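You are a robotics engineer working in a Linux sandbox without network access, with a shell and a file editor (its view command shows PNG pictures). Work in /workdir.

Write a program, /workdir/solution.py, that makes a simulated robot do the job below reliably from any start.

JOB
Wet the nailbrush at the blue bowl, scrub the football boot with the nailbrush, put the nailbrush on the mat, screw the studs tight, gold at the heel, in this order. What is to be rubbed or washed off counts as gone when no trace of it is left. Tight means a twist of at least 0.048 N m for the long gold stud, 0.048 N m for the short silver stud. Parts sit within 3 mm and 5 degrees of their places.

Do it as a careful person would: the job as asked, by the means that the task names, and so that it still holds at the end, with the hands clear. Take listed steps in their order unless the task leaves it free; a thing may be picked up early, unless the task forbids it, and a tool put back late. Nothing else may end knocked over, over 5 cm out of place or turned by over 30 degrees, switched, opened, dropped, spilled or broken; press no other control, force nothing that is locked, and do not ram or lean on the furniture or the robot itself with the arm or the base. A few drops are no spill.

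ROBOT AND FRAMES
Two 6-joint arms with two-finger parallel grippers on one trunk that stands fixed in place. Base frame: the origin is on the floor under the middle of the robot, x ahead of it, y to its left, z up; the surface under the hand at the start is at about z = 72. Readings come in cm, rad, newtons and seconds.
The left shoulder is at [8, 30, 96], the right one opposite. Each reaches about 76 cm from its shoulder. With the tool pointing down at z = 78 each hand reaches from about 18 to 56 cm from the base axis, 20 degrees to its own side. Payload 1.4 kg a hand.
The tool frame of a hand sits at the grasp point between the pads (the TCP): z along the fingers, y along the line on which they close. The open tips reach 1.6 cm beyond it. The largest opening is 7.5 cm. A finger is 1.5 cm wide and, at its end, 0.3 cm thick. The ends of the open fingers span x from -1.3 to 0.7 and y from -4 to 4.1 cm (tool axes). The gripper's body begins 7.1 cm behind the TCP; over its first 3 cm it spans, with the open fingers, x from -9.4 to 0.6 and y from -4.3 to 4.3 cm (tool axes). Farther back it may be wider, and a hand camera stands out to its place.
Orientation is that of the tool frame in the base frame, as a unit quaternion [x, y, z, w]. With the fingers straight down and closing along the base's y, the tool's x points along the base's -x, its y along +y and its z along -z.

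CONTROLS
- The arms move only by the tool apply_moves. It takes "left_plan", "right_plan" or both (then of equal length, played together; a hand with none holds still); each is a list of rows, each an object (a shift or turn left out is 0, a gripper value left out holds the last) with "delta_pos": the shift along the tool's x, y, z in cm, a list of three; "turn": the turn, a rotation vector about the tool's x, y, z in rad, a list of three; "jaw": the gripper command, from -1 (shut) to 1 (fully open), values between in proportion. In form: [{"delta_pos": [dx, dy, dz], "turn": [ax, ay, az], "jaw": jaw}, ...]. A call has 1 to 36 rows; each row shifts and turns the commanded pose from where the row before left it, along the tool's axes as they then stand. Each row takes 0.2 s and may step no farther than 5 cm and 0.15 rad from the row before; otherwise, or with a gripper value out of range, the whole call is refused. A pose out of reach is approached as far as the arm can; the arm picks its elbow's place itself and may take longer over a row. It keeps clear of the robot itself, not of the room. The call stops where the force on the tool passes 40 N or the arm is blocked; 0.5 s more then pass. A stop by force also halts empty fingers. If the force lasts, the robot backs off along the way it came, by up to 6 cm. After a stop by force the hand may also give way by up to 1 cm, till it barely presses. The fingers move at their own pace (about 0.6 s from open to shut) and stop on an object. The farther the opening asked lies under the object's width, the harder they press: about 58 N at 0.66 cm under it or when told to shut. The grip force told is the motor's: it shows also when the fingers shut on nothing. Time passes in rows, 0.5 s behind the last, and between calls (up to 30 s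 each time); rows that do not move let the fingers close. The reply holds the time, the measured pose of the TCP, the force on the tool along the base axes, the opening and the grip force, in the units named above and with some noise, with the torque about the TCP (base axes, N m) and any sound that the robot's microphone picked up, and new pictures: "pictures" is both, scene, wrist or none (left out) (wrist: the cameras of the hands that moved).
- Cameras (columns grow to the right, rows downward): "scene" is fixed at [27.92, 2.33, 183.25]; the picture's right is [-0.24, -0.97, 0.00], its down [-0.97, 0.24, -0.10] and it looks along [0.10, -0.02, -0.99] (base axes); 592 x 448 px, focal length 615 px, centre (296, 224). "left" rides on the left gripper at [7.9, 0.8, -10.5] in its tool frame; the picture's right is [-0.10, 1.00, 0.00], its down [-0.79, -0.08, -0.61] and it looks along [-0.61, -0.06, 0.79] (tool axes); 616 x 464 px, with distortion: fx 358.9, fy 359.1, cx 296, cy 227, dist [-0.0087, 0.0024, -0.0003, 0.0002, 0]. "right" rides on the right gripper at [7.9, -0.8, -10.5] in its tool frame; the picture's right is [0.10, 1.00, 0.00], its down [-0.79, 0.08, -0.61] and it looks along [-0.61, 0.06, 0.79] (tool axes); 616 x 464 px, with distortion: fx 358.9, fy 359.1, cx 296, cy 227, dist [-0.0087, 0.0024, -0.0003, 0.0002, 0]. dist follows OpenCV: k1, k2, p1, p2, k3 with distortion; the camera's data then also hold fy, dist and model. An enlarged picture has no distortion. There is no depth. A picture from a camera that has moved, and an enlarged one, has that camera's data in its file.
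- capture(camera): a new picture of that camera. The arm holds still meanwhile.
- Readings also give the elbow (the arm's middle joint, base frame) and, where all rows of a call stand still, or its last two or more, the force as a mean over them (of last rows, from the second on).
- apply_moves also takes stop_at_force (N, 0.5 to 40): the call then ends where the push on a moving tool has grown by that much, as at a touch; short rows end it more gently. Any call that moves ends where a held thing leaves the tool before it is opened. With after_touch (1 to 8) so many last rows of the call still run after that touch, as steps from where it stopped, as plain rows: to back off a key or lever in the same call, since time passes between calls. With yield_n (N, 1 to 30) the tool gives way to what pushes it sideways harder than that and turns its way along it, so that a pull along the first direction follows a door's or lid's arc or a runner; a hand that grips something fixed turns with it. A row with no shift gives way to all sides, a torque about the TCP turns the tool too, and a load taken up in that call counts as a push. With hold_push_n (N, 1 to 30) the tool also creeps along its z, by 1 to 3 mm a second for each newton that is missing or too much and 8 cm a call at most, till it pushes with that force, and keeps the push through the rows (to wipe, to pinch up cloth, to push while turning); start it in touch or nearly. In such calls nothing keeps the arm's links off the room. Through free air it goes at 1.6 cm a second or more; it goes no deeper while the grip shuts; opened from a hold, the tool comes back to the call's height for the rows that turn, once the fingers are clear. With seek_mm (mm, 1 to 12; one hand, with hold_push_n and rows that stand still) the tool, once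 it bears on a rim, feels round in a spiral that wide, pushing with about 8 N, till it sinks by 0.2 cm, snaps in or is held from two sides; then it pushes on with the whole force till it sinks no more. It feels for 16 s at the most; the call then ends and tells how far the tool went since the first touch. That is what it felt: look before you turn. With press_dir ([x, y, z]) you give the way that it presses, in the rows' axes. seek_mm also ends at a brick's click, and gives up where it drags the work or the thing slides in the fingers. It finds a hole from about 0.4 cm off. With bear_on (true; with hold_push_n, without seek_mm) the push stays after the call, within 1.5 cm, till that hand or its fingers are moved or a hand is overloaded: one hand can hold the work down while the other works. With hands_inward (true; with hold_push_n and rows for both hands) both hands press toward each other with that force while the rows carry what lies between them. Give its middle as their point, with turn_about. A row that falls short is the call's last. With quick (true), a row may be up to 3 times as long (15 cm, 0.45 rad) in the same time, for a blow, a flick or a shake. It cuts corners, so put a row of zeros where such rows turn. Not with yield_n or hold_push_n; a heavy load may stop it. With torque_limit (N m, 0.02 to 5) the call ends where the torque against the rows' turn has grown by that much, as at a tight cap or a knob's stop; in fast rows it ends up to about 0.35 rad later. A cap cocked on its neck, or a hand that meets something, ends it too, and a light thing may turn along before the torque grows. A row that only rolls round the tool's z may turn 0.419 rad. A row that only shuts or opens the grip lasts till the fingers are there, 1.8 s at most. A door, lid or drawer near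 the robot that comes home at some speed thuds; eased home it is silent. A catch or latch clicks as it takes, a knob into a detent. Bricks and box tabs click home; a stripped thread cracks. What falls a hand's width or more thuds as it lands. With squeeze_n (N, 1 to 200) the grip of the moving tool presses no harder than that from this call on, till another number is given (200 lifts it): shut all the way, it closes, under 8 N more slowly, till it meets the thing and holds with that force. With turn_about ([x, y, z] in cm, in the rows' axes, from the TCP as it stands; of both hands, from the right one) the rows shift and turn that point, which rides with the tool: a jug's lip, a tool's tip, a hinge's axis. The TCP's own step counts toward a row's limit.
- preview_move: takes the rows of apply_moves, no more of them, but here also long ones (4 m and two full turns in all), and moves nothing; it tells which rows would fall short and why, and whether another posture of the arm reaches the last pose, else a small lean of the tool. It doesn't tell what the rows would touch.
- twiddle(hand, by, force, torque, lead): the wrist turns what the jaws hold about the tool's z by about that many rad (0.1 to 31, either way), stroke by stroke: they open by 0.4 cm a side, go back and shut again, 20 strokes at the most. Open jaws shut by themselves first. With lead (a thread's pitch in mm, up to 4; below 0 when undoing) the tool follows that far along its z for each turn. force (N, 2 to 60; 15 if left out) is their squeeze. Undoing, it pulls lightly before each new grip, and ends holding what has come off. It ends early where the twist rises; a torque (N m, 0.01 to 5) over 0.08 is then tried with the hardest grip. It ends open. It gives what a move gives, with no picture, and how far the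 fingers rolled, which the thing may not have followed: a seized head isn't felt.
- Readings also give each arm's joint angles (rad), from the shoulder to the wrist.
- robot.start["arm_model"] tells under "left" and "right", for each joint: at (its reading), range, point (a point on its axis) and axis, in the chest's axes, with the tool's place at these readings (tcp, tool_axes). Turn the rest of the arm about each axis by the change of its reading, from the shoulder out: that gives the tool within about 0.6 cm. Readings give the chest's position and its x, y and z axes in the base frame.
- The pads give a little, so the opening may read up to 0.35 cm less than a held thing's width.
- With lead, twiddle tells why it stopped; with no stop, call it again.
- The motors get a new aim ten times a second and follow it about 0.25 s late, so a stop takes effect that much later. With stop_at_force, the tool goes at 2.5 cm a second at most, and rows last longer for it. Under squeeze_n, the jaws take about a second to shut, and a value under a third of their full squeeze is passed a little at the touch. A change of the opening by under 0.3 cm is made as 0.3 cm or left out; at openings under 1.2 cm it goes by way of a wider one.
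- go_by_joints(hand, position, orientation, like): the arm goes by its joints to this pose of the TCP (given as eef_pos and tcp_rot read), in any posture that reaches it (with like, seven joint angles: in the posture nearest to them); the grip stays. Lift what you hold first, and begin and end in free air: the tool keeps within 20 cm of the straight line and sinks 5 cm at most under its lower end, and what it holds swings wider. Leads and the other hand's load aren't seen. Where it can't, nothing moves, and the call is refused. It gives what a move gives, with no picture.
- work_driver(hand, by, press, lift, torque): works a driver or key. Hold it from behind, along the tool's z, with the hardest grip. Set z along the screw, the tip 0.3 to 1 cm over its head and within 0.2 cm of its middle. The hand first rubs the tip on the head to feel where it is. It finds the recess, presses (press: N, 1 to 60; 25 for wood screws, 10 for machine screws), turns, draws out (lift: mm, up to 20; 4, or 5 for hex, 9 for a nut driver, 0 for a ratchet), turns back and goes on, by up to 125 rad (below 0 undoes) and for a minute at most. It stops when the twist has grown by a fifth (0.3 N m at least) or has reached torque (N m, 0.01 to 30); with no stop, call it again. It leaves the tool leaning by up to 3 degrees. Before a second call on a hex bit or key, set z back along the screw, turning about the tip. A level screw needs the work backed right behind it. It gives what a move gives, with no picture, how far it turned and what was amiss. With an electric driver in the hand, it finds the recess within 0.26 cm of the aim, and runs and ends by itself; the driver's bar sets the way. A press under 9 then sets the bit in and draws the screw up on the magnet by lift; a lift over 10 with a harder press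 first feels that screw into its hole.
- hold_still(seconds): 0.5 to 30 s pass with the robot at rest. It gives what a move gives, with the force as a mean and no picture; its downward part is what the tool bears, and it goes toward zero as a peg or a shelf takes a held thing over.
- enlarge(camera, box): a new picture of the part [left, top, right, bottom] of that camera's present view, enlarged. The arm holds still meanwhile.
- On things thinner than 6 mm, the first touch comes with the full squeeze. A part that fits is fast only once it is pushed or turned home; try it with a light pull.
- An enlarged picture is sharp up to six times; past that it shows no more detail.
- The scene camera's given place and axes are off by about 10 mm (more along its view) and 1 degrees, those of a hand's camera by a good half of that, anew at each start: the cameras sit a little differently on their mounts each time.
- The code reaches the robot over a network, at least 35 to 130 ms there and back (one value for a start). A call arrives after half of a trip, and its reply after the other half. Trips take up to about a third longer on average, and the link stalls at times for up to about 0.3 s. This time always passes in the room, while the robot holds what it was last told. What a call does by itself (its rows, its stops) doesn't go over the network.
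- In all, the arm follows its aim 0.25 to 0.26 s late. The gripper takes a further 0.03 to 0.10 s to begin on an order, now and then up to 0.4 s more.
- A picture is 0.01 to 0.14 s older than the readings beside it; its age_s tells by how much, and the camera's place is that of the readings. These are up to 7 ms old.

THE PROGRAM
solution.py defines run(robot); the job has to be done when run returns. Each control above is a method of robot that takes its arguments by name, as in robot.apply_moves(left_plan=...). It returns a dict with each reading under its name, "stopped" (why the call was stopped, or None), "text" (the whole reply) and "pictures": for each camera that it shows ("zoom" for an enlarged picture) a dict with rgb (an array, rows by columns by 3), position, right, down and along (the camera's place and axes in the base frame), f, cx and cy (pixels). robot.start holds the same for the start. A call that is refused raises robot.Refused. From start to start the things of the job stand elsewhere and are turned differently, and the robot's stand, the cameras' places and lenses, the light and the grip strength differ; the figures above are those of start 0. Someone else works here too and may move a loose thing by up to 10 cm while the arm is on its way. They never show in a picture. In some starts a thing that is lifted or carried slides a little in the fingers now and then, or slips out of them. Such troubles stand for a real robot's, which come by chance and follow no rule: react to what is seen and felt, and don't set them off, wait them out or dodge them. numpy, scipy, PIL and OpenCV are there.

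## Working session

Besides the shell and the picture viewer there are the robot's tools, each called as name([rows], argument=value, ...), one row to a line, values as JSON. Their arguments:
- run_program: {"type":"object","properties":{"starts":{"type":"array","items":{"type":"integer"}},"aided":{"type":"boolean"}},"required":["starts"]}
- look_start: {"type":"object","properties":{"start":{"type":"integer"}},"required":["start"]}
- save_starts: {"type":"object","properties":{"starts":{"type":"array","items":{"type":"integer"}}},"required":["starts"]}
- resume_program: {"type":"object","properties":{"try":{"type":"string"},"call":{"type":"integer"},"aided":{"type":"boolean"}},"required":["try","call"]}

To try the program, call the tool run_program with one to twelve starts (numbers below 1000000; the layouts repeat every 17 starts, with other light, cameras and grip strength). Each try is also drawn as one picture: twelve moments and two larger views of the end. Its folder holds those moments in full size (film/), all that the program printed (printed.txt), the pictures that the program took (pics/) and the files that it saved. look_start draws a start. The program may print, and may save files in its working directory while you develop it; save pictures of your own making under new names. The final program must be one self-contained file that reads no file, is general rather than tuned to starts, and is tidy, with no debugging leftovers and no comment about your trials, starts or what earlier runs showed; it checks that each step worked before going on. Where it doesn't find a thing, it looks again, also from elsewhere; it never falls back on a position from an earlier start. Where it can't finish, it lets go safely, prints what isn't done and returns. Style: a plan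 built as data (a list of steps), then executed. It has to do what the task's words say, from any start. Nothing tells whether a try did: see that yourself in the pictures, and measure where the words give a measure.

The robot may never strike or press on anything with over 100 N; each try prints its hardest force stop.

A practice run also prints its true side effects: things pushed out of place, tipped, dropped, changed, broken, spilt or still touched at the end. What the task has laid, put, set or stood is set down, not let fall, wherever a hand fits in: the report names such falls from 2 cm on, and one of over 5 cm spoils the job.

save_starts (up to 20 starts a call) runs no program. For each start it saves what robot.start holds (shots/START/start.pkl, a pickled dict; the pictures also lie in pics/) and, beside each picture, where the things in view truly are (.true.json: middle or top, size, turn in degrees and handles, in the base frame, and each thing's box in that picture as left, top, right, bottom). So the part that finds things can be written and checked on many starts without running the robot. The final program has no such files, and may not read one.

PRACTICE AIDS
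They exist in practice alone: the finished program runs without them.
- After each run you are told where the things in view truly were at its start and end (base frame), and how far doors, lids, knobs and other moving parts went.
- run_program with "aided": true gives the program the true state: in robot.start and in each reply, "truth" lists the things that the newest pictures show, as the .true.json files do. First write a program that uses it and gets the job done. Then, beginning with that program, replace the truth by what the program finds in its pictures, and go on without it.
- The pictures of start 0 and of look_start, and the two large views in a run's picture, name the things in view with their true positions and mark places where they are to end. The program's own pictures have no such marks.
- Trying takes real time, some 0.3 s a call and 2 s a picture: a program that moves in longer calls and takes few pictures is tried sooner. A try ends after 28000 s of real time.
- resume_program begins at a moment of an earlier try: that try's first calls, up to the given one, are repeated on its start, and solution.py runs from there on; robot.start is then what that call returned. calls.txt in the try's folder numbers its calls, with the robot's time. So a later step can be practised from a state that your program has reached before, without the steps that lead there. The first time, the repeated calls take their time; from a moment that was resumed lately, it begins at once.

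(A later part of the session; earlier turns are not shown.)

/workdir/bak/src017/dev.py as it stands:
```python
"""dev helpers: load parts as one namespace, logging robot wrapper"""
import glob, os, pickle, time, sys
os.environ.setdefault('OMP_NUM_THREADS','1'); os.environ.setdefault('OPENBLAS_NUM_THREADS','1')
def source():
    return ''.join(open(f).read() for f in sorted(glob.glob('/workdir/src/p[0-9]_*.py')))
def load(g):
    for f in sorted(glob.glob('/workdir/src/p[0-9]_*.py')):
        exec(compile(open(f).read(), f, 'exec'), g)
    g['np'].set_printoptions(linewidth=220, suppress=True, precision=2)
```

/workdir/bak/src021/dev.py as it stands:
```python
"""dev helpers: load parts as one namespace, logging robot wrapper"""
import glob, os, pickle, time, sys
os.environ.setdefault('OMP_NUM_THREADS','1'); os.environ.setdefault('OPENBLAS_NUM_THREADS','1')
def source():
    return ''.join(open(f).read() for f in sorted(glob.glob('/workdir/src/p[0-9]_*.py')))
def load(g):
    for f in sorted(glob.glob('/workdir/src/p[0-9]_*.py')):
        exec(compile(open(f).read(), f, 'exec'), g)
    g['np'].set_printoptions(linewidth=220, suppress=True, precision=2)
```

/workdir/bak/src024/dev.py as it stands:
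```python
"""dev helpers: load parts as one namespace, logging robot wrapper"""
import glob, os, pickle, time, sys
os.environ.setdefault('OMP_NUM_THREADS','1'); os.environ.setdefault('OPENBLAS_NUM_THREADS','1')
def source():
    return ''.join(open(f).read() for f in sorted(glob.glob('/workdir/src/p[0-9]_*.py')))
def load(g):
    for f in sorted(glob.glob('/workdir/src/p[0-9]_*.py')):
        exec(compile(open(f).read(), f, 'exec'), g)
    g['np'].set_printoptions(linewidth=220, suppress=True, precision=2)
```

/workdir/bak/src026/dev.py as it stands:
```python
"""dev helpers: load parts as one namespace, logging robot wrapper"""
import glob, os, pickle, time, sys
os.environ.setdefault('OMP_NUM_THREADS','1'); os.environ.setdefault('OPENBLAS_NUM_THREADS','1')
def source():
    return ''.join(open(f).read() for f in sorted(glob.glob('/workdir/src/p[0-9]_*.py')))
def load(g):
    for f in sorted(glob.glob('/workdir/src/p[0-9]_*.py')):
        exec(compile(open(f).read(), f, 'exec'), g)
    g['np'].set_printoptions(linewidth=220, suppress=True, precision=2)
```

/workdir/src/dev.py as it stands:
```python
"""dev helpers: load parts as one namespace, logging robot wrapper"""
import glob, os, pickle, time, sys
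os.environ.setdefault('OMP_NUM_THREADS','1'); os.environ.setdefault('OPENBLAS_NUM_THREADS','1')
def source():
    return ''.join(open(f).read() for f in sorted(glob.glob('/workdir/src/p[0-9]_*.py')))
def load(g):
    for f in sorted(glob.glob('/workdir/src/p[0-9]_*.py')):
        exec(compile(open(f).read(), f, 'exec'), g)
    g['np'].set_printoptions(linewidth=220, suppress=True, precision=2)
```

```bash
cd /workdir; ls; wc -l src/*.py; cat solution.py; ls runs | tail -20
```

```text
bak
layouts.pkl
lg.sh
pics
runs
sheet.py
shots
solution.py
src
start0
studR.pkl
v
    26 src/cloudpickle_.py
     9 src/dev.py
     6 src/ed.py
   246 src/exp.py
    38 src/kin0.py
    33 src/lib0.py
    44 src/off.py
   239 src/p1_core.py
   284 src/p2_arm.py
   126 src/p3_boot.py
   263 src/p4_stud.py
   190 src/p5_space.py
   204 src/p6_things.py
   306 src/p7_look.py
   411 src/p7_wash.py
   390 src/p8_fit.py
    78 src/p9_plan.py
     7 src/smoke.py
    10 src/st_off.py
  2910 total
import sys; sys.path.insert(0,'/workdir/src')
import dev,pickle,time; dev.load(globals()); exec(open('/workdir/src/exp.py').read())
@guard
def run(robot):
    J=Worker(robot); spy_all(robot,J)
    for s in make_plan(J)[:3]: J.attempt(s)
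    drop_case(J,startno()%12)
    sc=J.scene; J.right.held=None; sc.brush=None
    J.right.rise(4); J.right.resync(); J.park(J.right)
    v=J.overview(); t=near(TR['all'],0,'brush'); TR['t']=t; log('brush',t); stash('scene',v,J.right); freeze(J)
    p=np.array(t['centre'])-TR['off']
    for arm in (J.right,J.left):
        J.park(J.other(arm)); used=[]
        for k in range(3):
            try: J.visit(arm,np.vstack([ring(p,7),ring(p,3.5,6)]),(26,33),used)
            except Trouble as e: log(e); break
            v=arm.look(); TR['t']=near(TR['all'],0,'brush'); stash(arm.side,v,arm)
024_start58
024_start60
024_start61
024_start62
024_start63
024_start65
024_start66
024_start67
026_start0
026_start1
026_start10
026_start11
026_start19
026_start2
026_start3
026_start4
026_start5
026_start6
026_start8
026_start9
```

```bash
cd /workdir; cat src/p1_core.py src/p2_arm.py
```

```text
import collections
import copy
import heapq
import itertools

import cv2
import numpy as np
from scipy import ndimage
from scipy.linalg import block_diag
from scipy.optimize import least_squares
from scipy.spatial.transform import Rotation
from scipy.special import ndtr

UP = np.array([0.0, 0.0, 1.0])
DEG = np.pi / 180


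class Trouble(Exception):
    """A step could not be done."""


class Stopped(Trouble):
    """The robot ended a move early."""


# ---------------------------------------------------------------- geometry

def unit(v):
    v = np.asarray(v, float)
    return v / np.linalg.norm(v, axis=-1, keepdims=True)


def wrap(angle, period=2 * np.pi):
    return (angle + period / 2) % period - period / 2


def spin(axis, angle):
    """Rotation matrices about one unit axis, for one angle or an array of them."""
    x, y, z = axis
    k = np.array([[0, -z, y], [z, 0, -x], [-y, x, 0]], float)
    a = np.asarray(angle, float)[..., None, None]
    return np.eye(3) + np.sin(a) * k + (1 - np.cos(a)) * (k @ k)


def from_vector(v):
    return Rotation.from_rotvec(v).as_matrix()


def to_vector(R):
    return Rotation.from_matrix(R).as_rotvec()


def attitude(yaw, lean):
    """Tool axes with a level closing line; lean > 0 points the fingers toward yaw, camera underneath."""
    return spin(UP, yaw) @ spin((0, -1, 0), lean) @ np.diag([-1.0, 1.0, -1.0])


def heading(v):
    return np.arctan2(v[..., 1], v[..., 0])


def level(yaw):
    yaw = np.asarray(yaw, float)
    return np.stack([np.cos(yaw), np.sin(yaw), 0 * yaw], -1)


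def between(a, b, step=4.0, turn=0.13, about=(0, 0, 0)):
    """Poses after a up to b; the tool point `about` goes in a straight line."""
    (p0, R0), (p1, R1) = a, b
    s0, s1 = p0 + R0 @ about, p1 + R1 @ about
    v = to_vector(R0.T @ R1)
    n = max(1, int(np.ceil(max(np.linalg.norm(s1 - s0) / step, np.linalg.norm(v) / turn))))
    t = np.arange(1, n + 1)[:, None] / n
    R = R0 @ from_vector(t * v)
    return list(zip(s0 + t * (s1 - s0) - R @ about, R))


def stack(poses):
    return np.array([p for p, _ in poses]), np.array([R for _, R in poses])


def hidden(points, eye, solid):
    """Which points a convex solid (plane normals, offsets) hides from the eye."""
    normals, offsets = solid
    outside, rate = points @ normals.T - offsets, (eye - points) @ normals.T
    t = -outside / np.where(abs(rate) < 1e-9, 1e-9, rate)
    return np.where(rate < 0, t, 0).max(1).clip(0) < np.where(rate >= 0, t, 1).min(1).clip(None, 1)


def block(pose, low, high):
    """A box as a convex solid."""
    normals = np.vstack([pose[1].T, -pose[1].T])
    return normals, normals @ pose[0] + np.r_[high, -np.asarray(low)]


def solid_distance(points, solids):
    """About how far points lie outside the nearest of some convex solids."""
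    return np.min([((points @ normals.T - offsets) / np.linalg.norm(normals, axis=1)).max(-1) for normals, offsets in solids], 0)


def crossing(eyes, places):
    """The point nearest to the lines of sight from some eyes to some places, and near the places."""
    across = [np.eye(3) - 0.999 * np.outer(ray, ray) for ray in unit(np.subtract(places, eyes))]
    return np.linalg.solve(sum(across), sum(a @ place for a, place in zip(across, places)))


# ---------------------------------------------------------------- cameras

class View:
    """A picture with the pose and lens of its camera, and the solids that hide parts of it."""

    def __init__(self, picture, pose=None, solids=()):
        self.rgb, self.solids = picture["rgb"], list(solids)
        self.focal = np.array([picture["f"], picture.get("fy", picture["f"])])
        self.centre = np.array([picture["cx"], picture["cy"]])
        self.dist = np.array(picture.get("dist", np.zeros(5)), float)
        u, _, vt = np.linalg.svd(np.array([picture[k] for k in ("right", "down", "along")], float).T)
        self.p, self.R = pose or (np.array(picture["position"], float), u @ vt)
        self.size = np.array(self.rgb.shape[1::-1])

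    def _bend(self, xy):
        r2 = np.minimum((xy ** 2).sum(-1, keepdims=True), 2.0)
        return 1 + self.dist[0] * r2 + self.dist[1] * r2 ** 2

    def pixels(self, points):
        d = (np.asarray(points, float) - self.p) @ self.R
        xy = d[..., :2] / np.maximum(d[..., 2:], 0.1)
        return xy * self._bend(xy) * self.focal + self.centre

    def slopes(self, pixels):
        xy = (np.asarray(pixels, float) - self.centre) / self.focal
        return xy / self._bend(xy)

    def rays(self, pixels):
        xy = self.slopes(pixels)
        return unit(np.concatenate([xy, np.ones_like(xy[..., :1])], -1)) @ self.R.T

    def on_plane(self, pixels, z):
        d = self.rays(pixels)
        return self.p + d * (z - self.p[2]) / np.minimum(d[..., 2:], -1e-3)

    def inside(self, pixels, border=0):
        return ((pixels >= border) & (pixels <= self.size - 1 - border)).all(-1)

    def shows(self, points, solids=()):
        keep = self.inside(self.pixels(points), 3) & ((points - self.p) @ self.R[:, 2] > 1)
        for solid in (*self.solids, *solids):
            keep[keep] = ~hidden(points[keep], self.p, solid)
        return keep

    def colours(self, points, grain):
        """Colours at a sheet of points that lie `grain` cm apart."""
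        blur = np.clip(0.4 * grain * self.focal[0] / np.linalg.norm(points.mean((0, 1)) - self.p), 0.5, 2.5)
        at = self.pixels(points).astype(np.float32)
        return cv2.remap(cv2.GaussianBlur(self.rgb.astype(np.float32), (0, 0), blur), at[..., 0], at[..., 1],
                         cv2.INTER_LINEAR, borderMode=cv2.BORDER_REPLICATE)

    def scale(self, point):
        """Pixels per cm at a point."""
        return self.focal[0] / ((point - self.p) @ self.R[:, 2])


# ---------------------------------------------------------------- arm kinematics

class Chain:
    """Nominal kinematics: a swivel, three parallel joints and a two-axis wrist."""

    def __init__(self, model, chest):
        self.index = [i for i, (lo, hi) in enumerate(model["range"]) if hi > lo]
        self.home = np.array(model["at"])[self.index]
        self.range = np.array(model["range"])[self.index]
        self.points = np.array(model["point"])[self.index] + chest
        self.axes = unit(np.array(model["axis"])[self.index])
        self.tcp = np.array(model["tcp"]) + chest
        u, _, vt = np.linalg.svd(np.array(model["tool_axes"]).T)
        self.tool = u @ vt
        P, A = self.points, self.axes
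        self.wrist = P[4] + A[4] * ((P[5] - P[4]) @ A[4])
        self.out = np.cross(A[1], UP)

    def forward(self, q):
        """TCP, tool axes, joint points and joint axes; q may hold many postures."""
        q = np.asarray(q, float)
        R, t = np.eye(3), np.zeros(3)
        points, axes = [], []
        for i, (point, axis) in enumerate(zip(self.points, self.axes)):
            place = R @ point + t
            R = R @ spin(axis, q[..., i] - self.home[i])
            t = place - R @ point
            points.append(place + 0 * t)
            axes.append(R @ axis)
        return R @ self.tcp + t, R @ self.tool, np.stack(points, -2), np.stack(axes, -2)

    def jacobian(self, q, about=(0, 0, 0)):
        p, R, points, axes = self.forward(q)
        return np.vstack([np.cross(axes, p + R @ about - points).T, axes.T])

    def inverse(self, p, R):
        """Joint angles with the elbow up; NaN where the pose is out of reach."""
        P, A = self.points, self.axes

        def flat(v):
            return v @ self.out + 1j * v[..., 2]

        def swept(axis, a, b):
            return np.arctan2(np.cross(a, b) @ axis, (a * b).sum(-1) - (a @ axis) * (b @ axis))

        wrist = p + R @ (self.tool.T @ (self.wrist - self.tcp))
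        swivel = swept(A[0], self.wrist - P[0], wrist - P[0])
        back = spin(A[0], -swivel)
        rest = back @ R @ self.tool.T
        roll_axis = rest @ A[5]
        side = np.cross(A[4], A[5]) @ A[1]
        yaw = (np.arcsin(np.clip(roll_axis @ A[1], -1, 1)) - np.arcsin(A[5] @ A[1])) * np.sign(side)
        yawed = spin(A[4], yaw)
        pitch = swept(A[1], yawed @ A[5], roll_axis)
        pitched = spin(A[1], pitch)
        roll = swept(A[5], A[4], np.swapaxes(pitched @ yawed, -1, -2) @ rest @ A[4])
        wrist = (back @ (wrist - P[0])[..., None])[..., 0] + P[0]
        span = flat(wrist - pitched @ (self.wrist - P[3]) - P[1])
        upper, fore = flat(P[2] - P[1]), flat(P[3] - P[2])
        cosine = (abs(span) ** 2 - abs(upper) ** 2 - abs(fore) ** 2) / (2 * abs(upper) * abs(fore))
        fold = np.where(abs(cosine) < 1, np.arccos(np.clip(cosine, -1, 1)), np.nan)
        elbow = fold + np.angle(fore / upper)
        shoulder = np.angle((upper + fore * np.exp(-1j * elbow)) * np.conj(span))
        return self.home + np.stack([swivel, shoulder, elbow, wrap(pitch - shoulder - elbow), yaw, roll], -1)

    def margin(self, q):
        """How far (rad) a posture is from the joints' ends and from the stretched elbow."""
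        P = self.points
        straight = self.home[2] - np.arccos(unit(P[2] - P[1]) @ unit(P[3] - P[2]))
        room = np.minimum(q - self.range[:, 0], self.range[:, 1] - q) - [0, 0, 0, 0, 0.15, 0]
        return np.nan_to_num(np.minimum(room.min(-1), (q[..., 2] - straight - 0.3) / 4), nan=-1.0)

    def shoulder_load(self, q):
        """Rough gravity torque (N m) at the shoulder."""
        _, _, P, A = self.forward(q)
        lever = ((P - P[..., 1:2, :]) * np.cross(A[..., 1:2, :], UP)).sum(-1)
        return 0.098 * (1.1 * lever[..., 2] + 0.5 * lever[..., 3] + 1.4 * lever[..., 5])


# ---------------------------------------------------------------- one soft arm with its camera

TIP = np.array([0.55, 0.0, 1.5])          # fingertip corner that the hand camera sees, tool frame
TIP_HALF = 0.13                           # from the pad to the middle of that corner
FULL_OPENING = 7.5
BACKLASH = np.array([0.17, 0.06, 0.04, 0.04, 0.1, 0.08]) * DEG
STICKING = np.array([2.2, 3.0, 3.0, 3.0, 2.5, 2.5]) * 1e-3
GIVE = 1 / np.array([80, 80, 80, 15, 10, 10])      # rad per N m
# Unknowns of the calibration: joint zeros, foot shift, camera shift, camera turn, sag, backlash.
SPREAD = np.r_[[0.04] * 6, [2.0] * 3, [0.8] * 3, [0.012] * 3, 0.0005, [0.0008] * 6]


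def hand_solids(pose, opening):
    """The palm and the fingers as convex solids, for what they hide from a camera."""
    solids = [block(pose, (-9.6, -6, -12), (0.8, 6, -5.0))]
    for side in (-1, 1):
        normals = np.array([[0, -side, 0], [0, side, 0.42], [0, 0, 1], [1, 0, 0.03], [-1, 0, 0.7], [0, 0, -1]])
        offsets = np.array([0.03 - opening / 2, opening / 2 + 1.1, 1.68, 0.72, 2.1, 5.1])
        normals = normals @ pose[1].T
        solids.append((normals, offsets + normals @ pose[0]))
    return solids


def wrist_solids(pose):
    return [block(pose, (-9.6, -5, -19), (1, 5, -9)), block(pose, (0, -2.5, -14), (10, 2.5, -9))]


class Arm:
    """Moves the true fingertips through true poses, in spite of friction and wrong joint zeros."""

    def __init__(self, robot, side):
        self.robot, self.side = robot, side
        start = robot.start
        self.chain = Chain(start["arm_model"][side], np.array(start["chest position"]))
        self.base = self.chain.points[0]
        self.error = np.zeros(len(SPREAD))
        self.friction = np.array([[5.0, 2.4, 18.0, 13.0, 11.0, 11.0], [5.0, 2.2, 14.0, 13.0, 11.0, 11.0]]) * 1e-3
        self.sense = np.zeros(6)
        self.sightings = []
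        self.tips = self.held = None
        self.jaw, self.astray = 1.0, False
        self.q = self.chain.home
        self._read(start)
        self.aim = self.q.copy()
        view = View(start["pictures"][side])
        p, R = self.chain.forward(self.q)[:2]
        self.mount = R.T @ (view.p - p), R.T @ view.R
        self.lens = view
        self.brightest = np.zeros(view.rgb.shape[:2], np.uint8)

    # -- model

    def _read(self, reply):
        self.reply = reply
        q = np.array(reply[self.side + "_joint angles"])[self.chain.index]
        J = self.chain.jacobian(q)[:3]
        miss = np.array(reply[self.side + "_eef_pos"]) - self.chain.forward(q)[0]
        q = q + J.T @ np.linalg.solve(J @ J.T + 500 * np.eye(3), miss)
        self.moved, self.q = q - self.q, q
        self.opening = reply[self.side + "_opening"]
        self.force = np.array(reply.get(self.side + "_mean force", reply[self.side + "_contact_force"]))
        return reply

    def _bias(self, q, sense, error):
        bias = error[:6] - (BACKLASH + error[16:]) * sense + 0 * q
        bias[..., 1] += error[15] * (self.chain.shoulder_load(q) - 8)
        return bias

    def pose_at(self, q, sense=0.0, error=None):
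        error = self.error if error is None else error
        p, R = self.chain.forward(q + self._bias(q, sense, error))[:2]
        return p + error[6:9], R

    def pose(self):
        return self.pose_at(self.q, self.sense)

    def joints(self, p, R):
        """Motor angles that put the true tool at a pose (backlash aside)."""
        q = self.chain.inverse(p - self.error[6:9], R)
        return q - self._bias(q, 0.0, self.error)

    def camera(self, pose=None, error=None):
        """Pose of the hand camera for a pose of the tool; in the tool's own frame without one."""
        error = self.error if error is None else error
        p, R = pose or (np.zeros(3), np.eye(3))
        return p + R @ (self.mount[0] + error[9:12]), R @ self.mount[1] @ from_vector(error[12:15])

    def calibrate(self):
        """Fit the arm's and the camera's errors to all landmarks seen so far and to the fingertips."""
        seen = self.sightings[-24:] + self.sightings[:-24][:12]
        q, sense = np.array([s[0] for s in seen]), np.array([s[1] for s in seen])

        def slopes(points, p, R):
            d = (points - p) @ R
            return (d[:, :2] / d[:, 2:]).ravel()

        whiten = []
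        for (_, _, points, _, noise), p, R in zip(seen, *self.camera(self.pose_at(q, sense))):
            here = slopes(points, p, R)
            play = [slopes(points, p + d, R) - here for d in 0.035 * np.eye(3)]
            play += [slopes(points, p, from_vector(d) @ R) - here for d in 0.0015 * np.eye(3)]
            spread = np.array(play).T @ np.array(play) + noise ** 2 * np.eye(len(here))
            whiten.append(np.linalg.inv(np.linalg.cholesky(spread)))
        tips = TIP + np.outer([-1, 1], [0, FULL_OPENING / 2 + TIP_HALF, 0])

        def misfit(x):
            error = x * SPREAD
            cameras = zip(*self.camera(self.pose_at(q, sense, error), error))
            parts = [w @ (slopes(s[2], *c) - s[3].ravel()) for w, s, c in zip(whiten, seen, cameras)]
            if self.tips is not None:
                parts.append((slopes(tips, *self.camera(None, error)) - self.tips.ravel()) / 0.0005)
            return np.concatenate(parts + [x])

        fit = least_squares(misfit, self.error / SPREAD, loss="soft_l1", f_scale=2.5, max_nfev=15)
        self.error = fit.x * SPREAD
        return float(np.sqrt(np.mean(fit.fun ** 2)))

    # -- pictures

    def view(self, picture):
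        return View(picture, self.camera(self.pose()), hand_solids(self.pose(), self.opening))

    def solids(self, pad=0.0):
        """The hand and the links as convex solids."""
        joints = self.chain.forward(self.q + self.error[:6])[2] + self.error[6:9]
        solids = hand_solids(self.pose(), self.opening) + wrist_solids(self.pose())
        for a, b in zip(joints[1:4], joints[2:5]):
            R = Rotation.align_vectors([unit(b - a)], [UP])[0].as_matrix()
            solids.append(block((a, R), (-4, -4, -3), (4, 4, np.linalg.norm(b - a) + 3)))
        return [(normals, offsets + pad) for normals, offsets in solids]

    def in_view(self, points):
        """Which points of the tool frame the hand camera shows, with room to spare."""
        self.lens.p, self.lens.R = self.camera()
        rows, columns = np.mgrid[:self.lens.size[1]:8, :self.lens.size[0]:8]
        far = self.lens.p + 30 * self.lens.rays(np.stack([columns.ravel(), rows.ravel()], -1))
        solids = hand_solids((np.zeros(3), np.eye(3)), self.opening) + ([self.held.solid()] if self.held else [])
        free = ndimage.binary_erosion(self.lens.shows(far, solids).reshape(rows.shape), iterations=2)
        at = np.clip(np.round(self.lens.pixels(points) / 8).astype(int), 0, np.array(free.shape[::-1]) - 1)
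        return free[at[..., 1], at[..., 0]]

    def look(self):
        view = self.view(self.robot.capture(camera=self.side)["pictures"][self.side])
        if self.opening > FULL_OPENING - 0.1:
            self.brightest = np.maximum(self.brightest, view.rgb.max(2))
        if self.held:
            view.solids.append(self.load().solid())
        return view

    def load(self):
        return self.held.carried(self.pose())

    def zoom(self, point, width):
        """An enlarged picture about `width` cm wide around a point."""
        self.lens.p, self.lens.R = self.camera(self.pose())
        size = self.lens.size
        half = size / 2 * np.clip(width * self.lens.scale(point) / size[0], 1 / 6, 1.0)
        middle = np.clip(self.lens.pixels(point), half, size - half)
        box = [float(v) for v in np.r_[middle - half, middle + half]]
        return self.view(self.robot.enlarge(camera=self.side, box=box)["pictures"]["zoom"])

    # -- motion

    def _drag(self, q, sense):
        """How far the aim has to lead each joint to keep it moving."""
        drag = np.where(sense < 0, self.friction[0], self.friction[1]) * sense
        drag[..., 1] *= np.maximum(self.chain.shoulder_load(q), 3.0)
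        return drag

    def _rows(self, aims, jaws):
        rows, last = [], self.chain.forward(self.aim)[:2]
        for pose, jaw in zip(zip(*self.chain.forward(np.array(aims))[:2]), jaws):
            for p, R in between(last, pose, 4.9, 0.148):
                rows.append({"delta_pos": (last[1].T @ (p - last[0])).tolist(),
                             "turn": to_vector(last[1].T @ R).tolist(), "jaw": float(jaw)})
                last = p, R
        return rows

    def send(self, aims, jaws=None, **options):
        """Play motor aims, one to a row."""
        jaws = [self.jaw] * len(aims) if jaws is None else jaws
        rows = self._rows(aims, jaws)
        for first in range(0, len(rows), 36):
            reply = self._read(self.robot.apply_moves(**{self.side + "_plan": rows[first:first + 36]}, **options))
            if reply["stopped"]:
                self.aim, self.jaw, self.astray = self.q.copy(), jaws[-1], True
                raise Stopped(reply["stopped"])
        self.aim, self.jaw = np.array(aims[-1]), jaws[-1]
        ahead = (self.aim - self.q) / (0.6 * self._drag(self.q, np.ones(6)))
        self.sense = np.where(abs(self.moved) > 0.001, np.clip(ahead, -1, 1), self.sense)

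    def aims(self, path):
        """Motor aims that lead the joints through a row of postures."""
        if not (self.chain.margin(path) > -0.02).all():
            raise Trouble(f"the {self.side} arm cannot reach there")
        lash = BACKLASH + self.error[16:]
        sense, last, aims = self.sense, self.q - lash * self.sense, []
        for q in path:
            sense = np.clip(sense + (q - last) / 0.002, -1, 1)
            aims.append(q + lash * sense + self._drag(q, sense))
            last = q
        return list(np.clip(aims, self.chain.range[:, 0] + 0.003, self.chain.range[:, 1] - 0.003))

    def follow(self, poses, rest=1, jaws=None, **options):
        aims = self.aims(self.joints(*stack(poses)))
        self.send(aims + aims[-1:] * rest, jaws and list(jaws) + jaws[-1:] * rest, **options)

    def push(self, poses, forces, about):
        """Go through poses while the tool point `about` pushes with a force (N) at each."""
        path = self.joints(*stack(poses))
        give = [GIVE * (force @ self.chain.jacobian(q, about)[:3]) / 100 for q, force in zip(path, forces)]
        self.send(list(np.clip(np.add(self.aims(path), give), *(self.chain.range + [0.003, -0.003]).T)))

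    def line(self, pose, step=4.0, turn=0.13, about=(0, 0, 0), **options):
        self.follow(between(self.pose(), pose, step, turn, about), **options)

    def set_opening(self, width, rest=2, **options):
        self.jaw = float(np.clip(2 * width / FULL_OPENING - 1, -1, 1))
        self.send([self.aim] * rest, **options)

    def rise(self, height, step=1.2):
        """Go up, or where the arm cannot, as nearly up as it can."""
        p, R = self.pose()
        inward = unit((self.base - p) * [1, 1, 0])
        for way in (UP, UP + 0.5 * inward, UP - 0.5 * inward, UP - R[:, 2], UP + inward, UP - inward, 0.5 * UP):
            poses = between((p, R), (p + height * way, R), step)
            if (self.chain.margin(self.joints(*stack(poses))) > -0.02).all():
                return self.follow(poses)

    def resync(self):
        """Make the robot's aim and the one kept here the same again; in free air only."""
        self.aim = np.clip(self.q, self.chain.range[:, 0] + 0.01, self.chain.range[:, 1] - 0.01)
        p, R = self.chain.forward(self.aim)[:2]
        like = np.zeros(7)
        like[self.chain.index] = self.aim
        self._read(self.robot.go_by_joints(hand=self.side, position=p.tolist(), like=like.tolist(),
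                                           orientation=Rotation.from_matrix(R).as_quat().tolist()))
        self.astray = False

    def back_off(self):
        """Get free after a stop: a little up, then in step with the robot again."""
        self.rise(3)
        self.resync()

    def nudge(self, miss, about, weight):
        """A small correction by as few joints as will do, since each of them sticks and slips."""
        A, b = weight @ self.chain.jacobian(self.q, about), weight @ miss
        best = (b @ b * 0.8, np.zeros(6))
        doubt = STICKING + 0.5 * BACKLASH
        for used in itertools.product((False, True), repeat=6):
            used, step = np.array(used), np.zeros(6)
            if used.any():
                B = A[:, used]
                step[used] = np.linalg.solve(B.T @ B + 2 * np.eye(used.sum()), B.T @ b)
                cost = ((A @ step - b) ** 2).sum() + 0.3 * ((B * doubt[used]) ** 2).sum()
                best = min(best, (cost, step), key=lambda c: c[0])
        step = best[1]
        if not step.any():
            return False
        sense = np.where(step != 0, np.sign(step), self.sense)
        lead = self._drag(self.q, sense)
        stuck = (sense * (self.aim - self.q) > 0.6 * abs(lead)) & (abs(self.moved) < 0.0007)
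        lead = np.where(stuck, sense * np.maximum(abs(lead), abs(self.aim - self.q)), lead)
        step = step + (BACKLASH + self.error[16:]) * (sense - self.sense)
        self.send([self.q + np.where(step != 0, step + lead, 0.2 * lead)] * 2)
        return True

    def relax(self, rest=1, **options):
        """Take the lead off the joints, so that they do not creep on."""
        self.send([self.q + 0.2 * self._drag(self.q, self.sense)] * rest, **options)

    def settle(self, pose, about=(0, 0, 0), within=(0.1, 0.1, 0.1), axes=np.eye(3), tries=6):
        """Bring the tool point `about` to its place in a pose, within tolerances along the given axes."""
        weight = np.zeros((6, 6))
        weight[:3, :3], weight[3:, 3:] = (axes * (0.1 / np.array(within))).T, np.diag([2.5, 2.5, 2.0])
        for attempt in range(tries + 1):
            p, R = self.pose()
            miss = np.r_[pose[0] - p + (pose[1] - R) @ about, to_vector(pose[1] @ R.T)]
            if abs(weight @ miss).max() < 0.1:
                return True
            if attempt == tries or not self.nudge(miss, about, weight):
                return False
```

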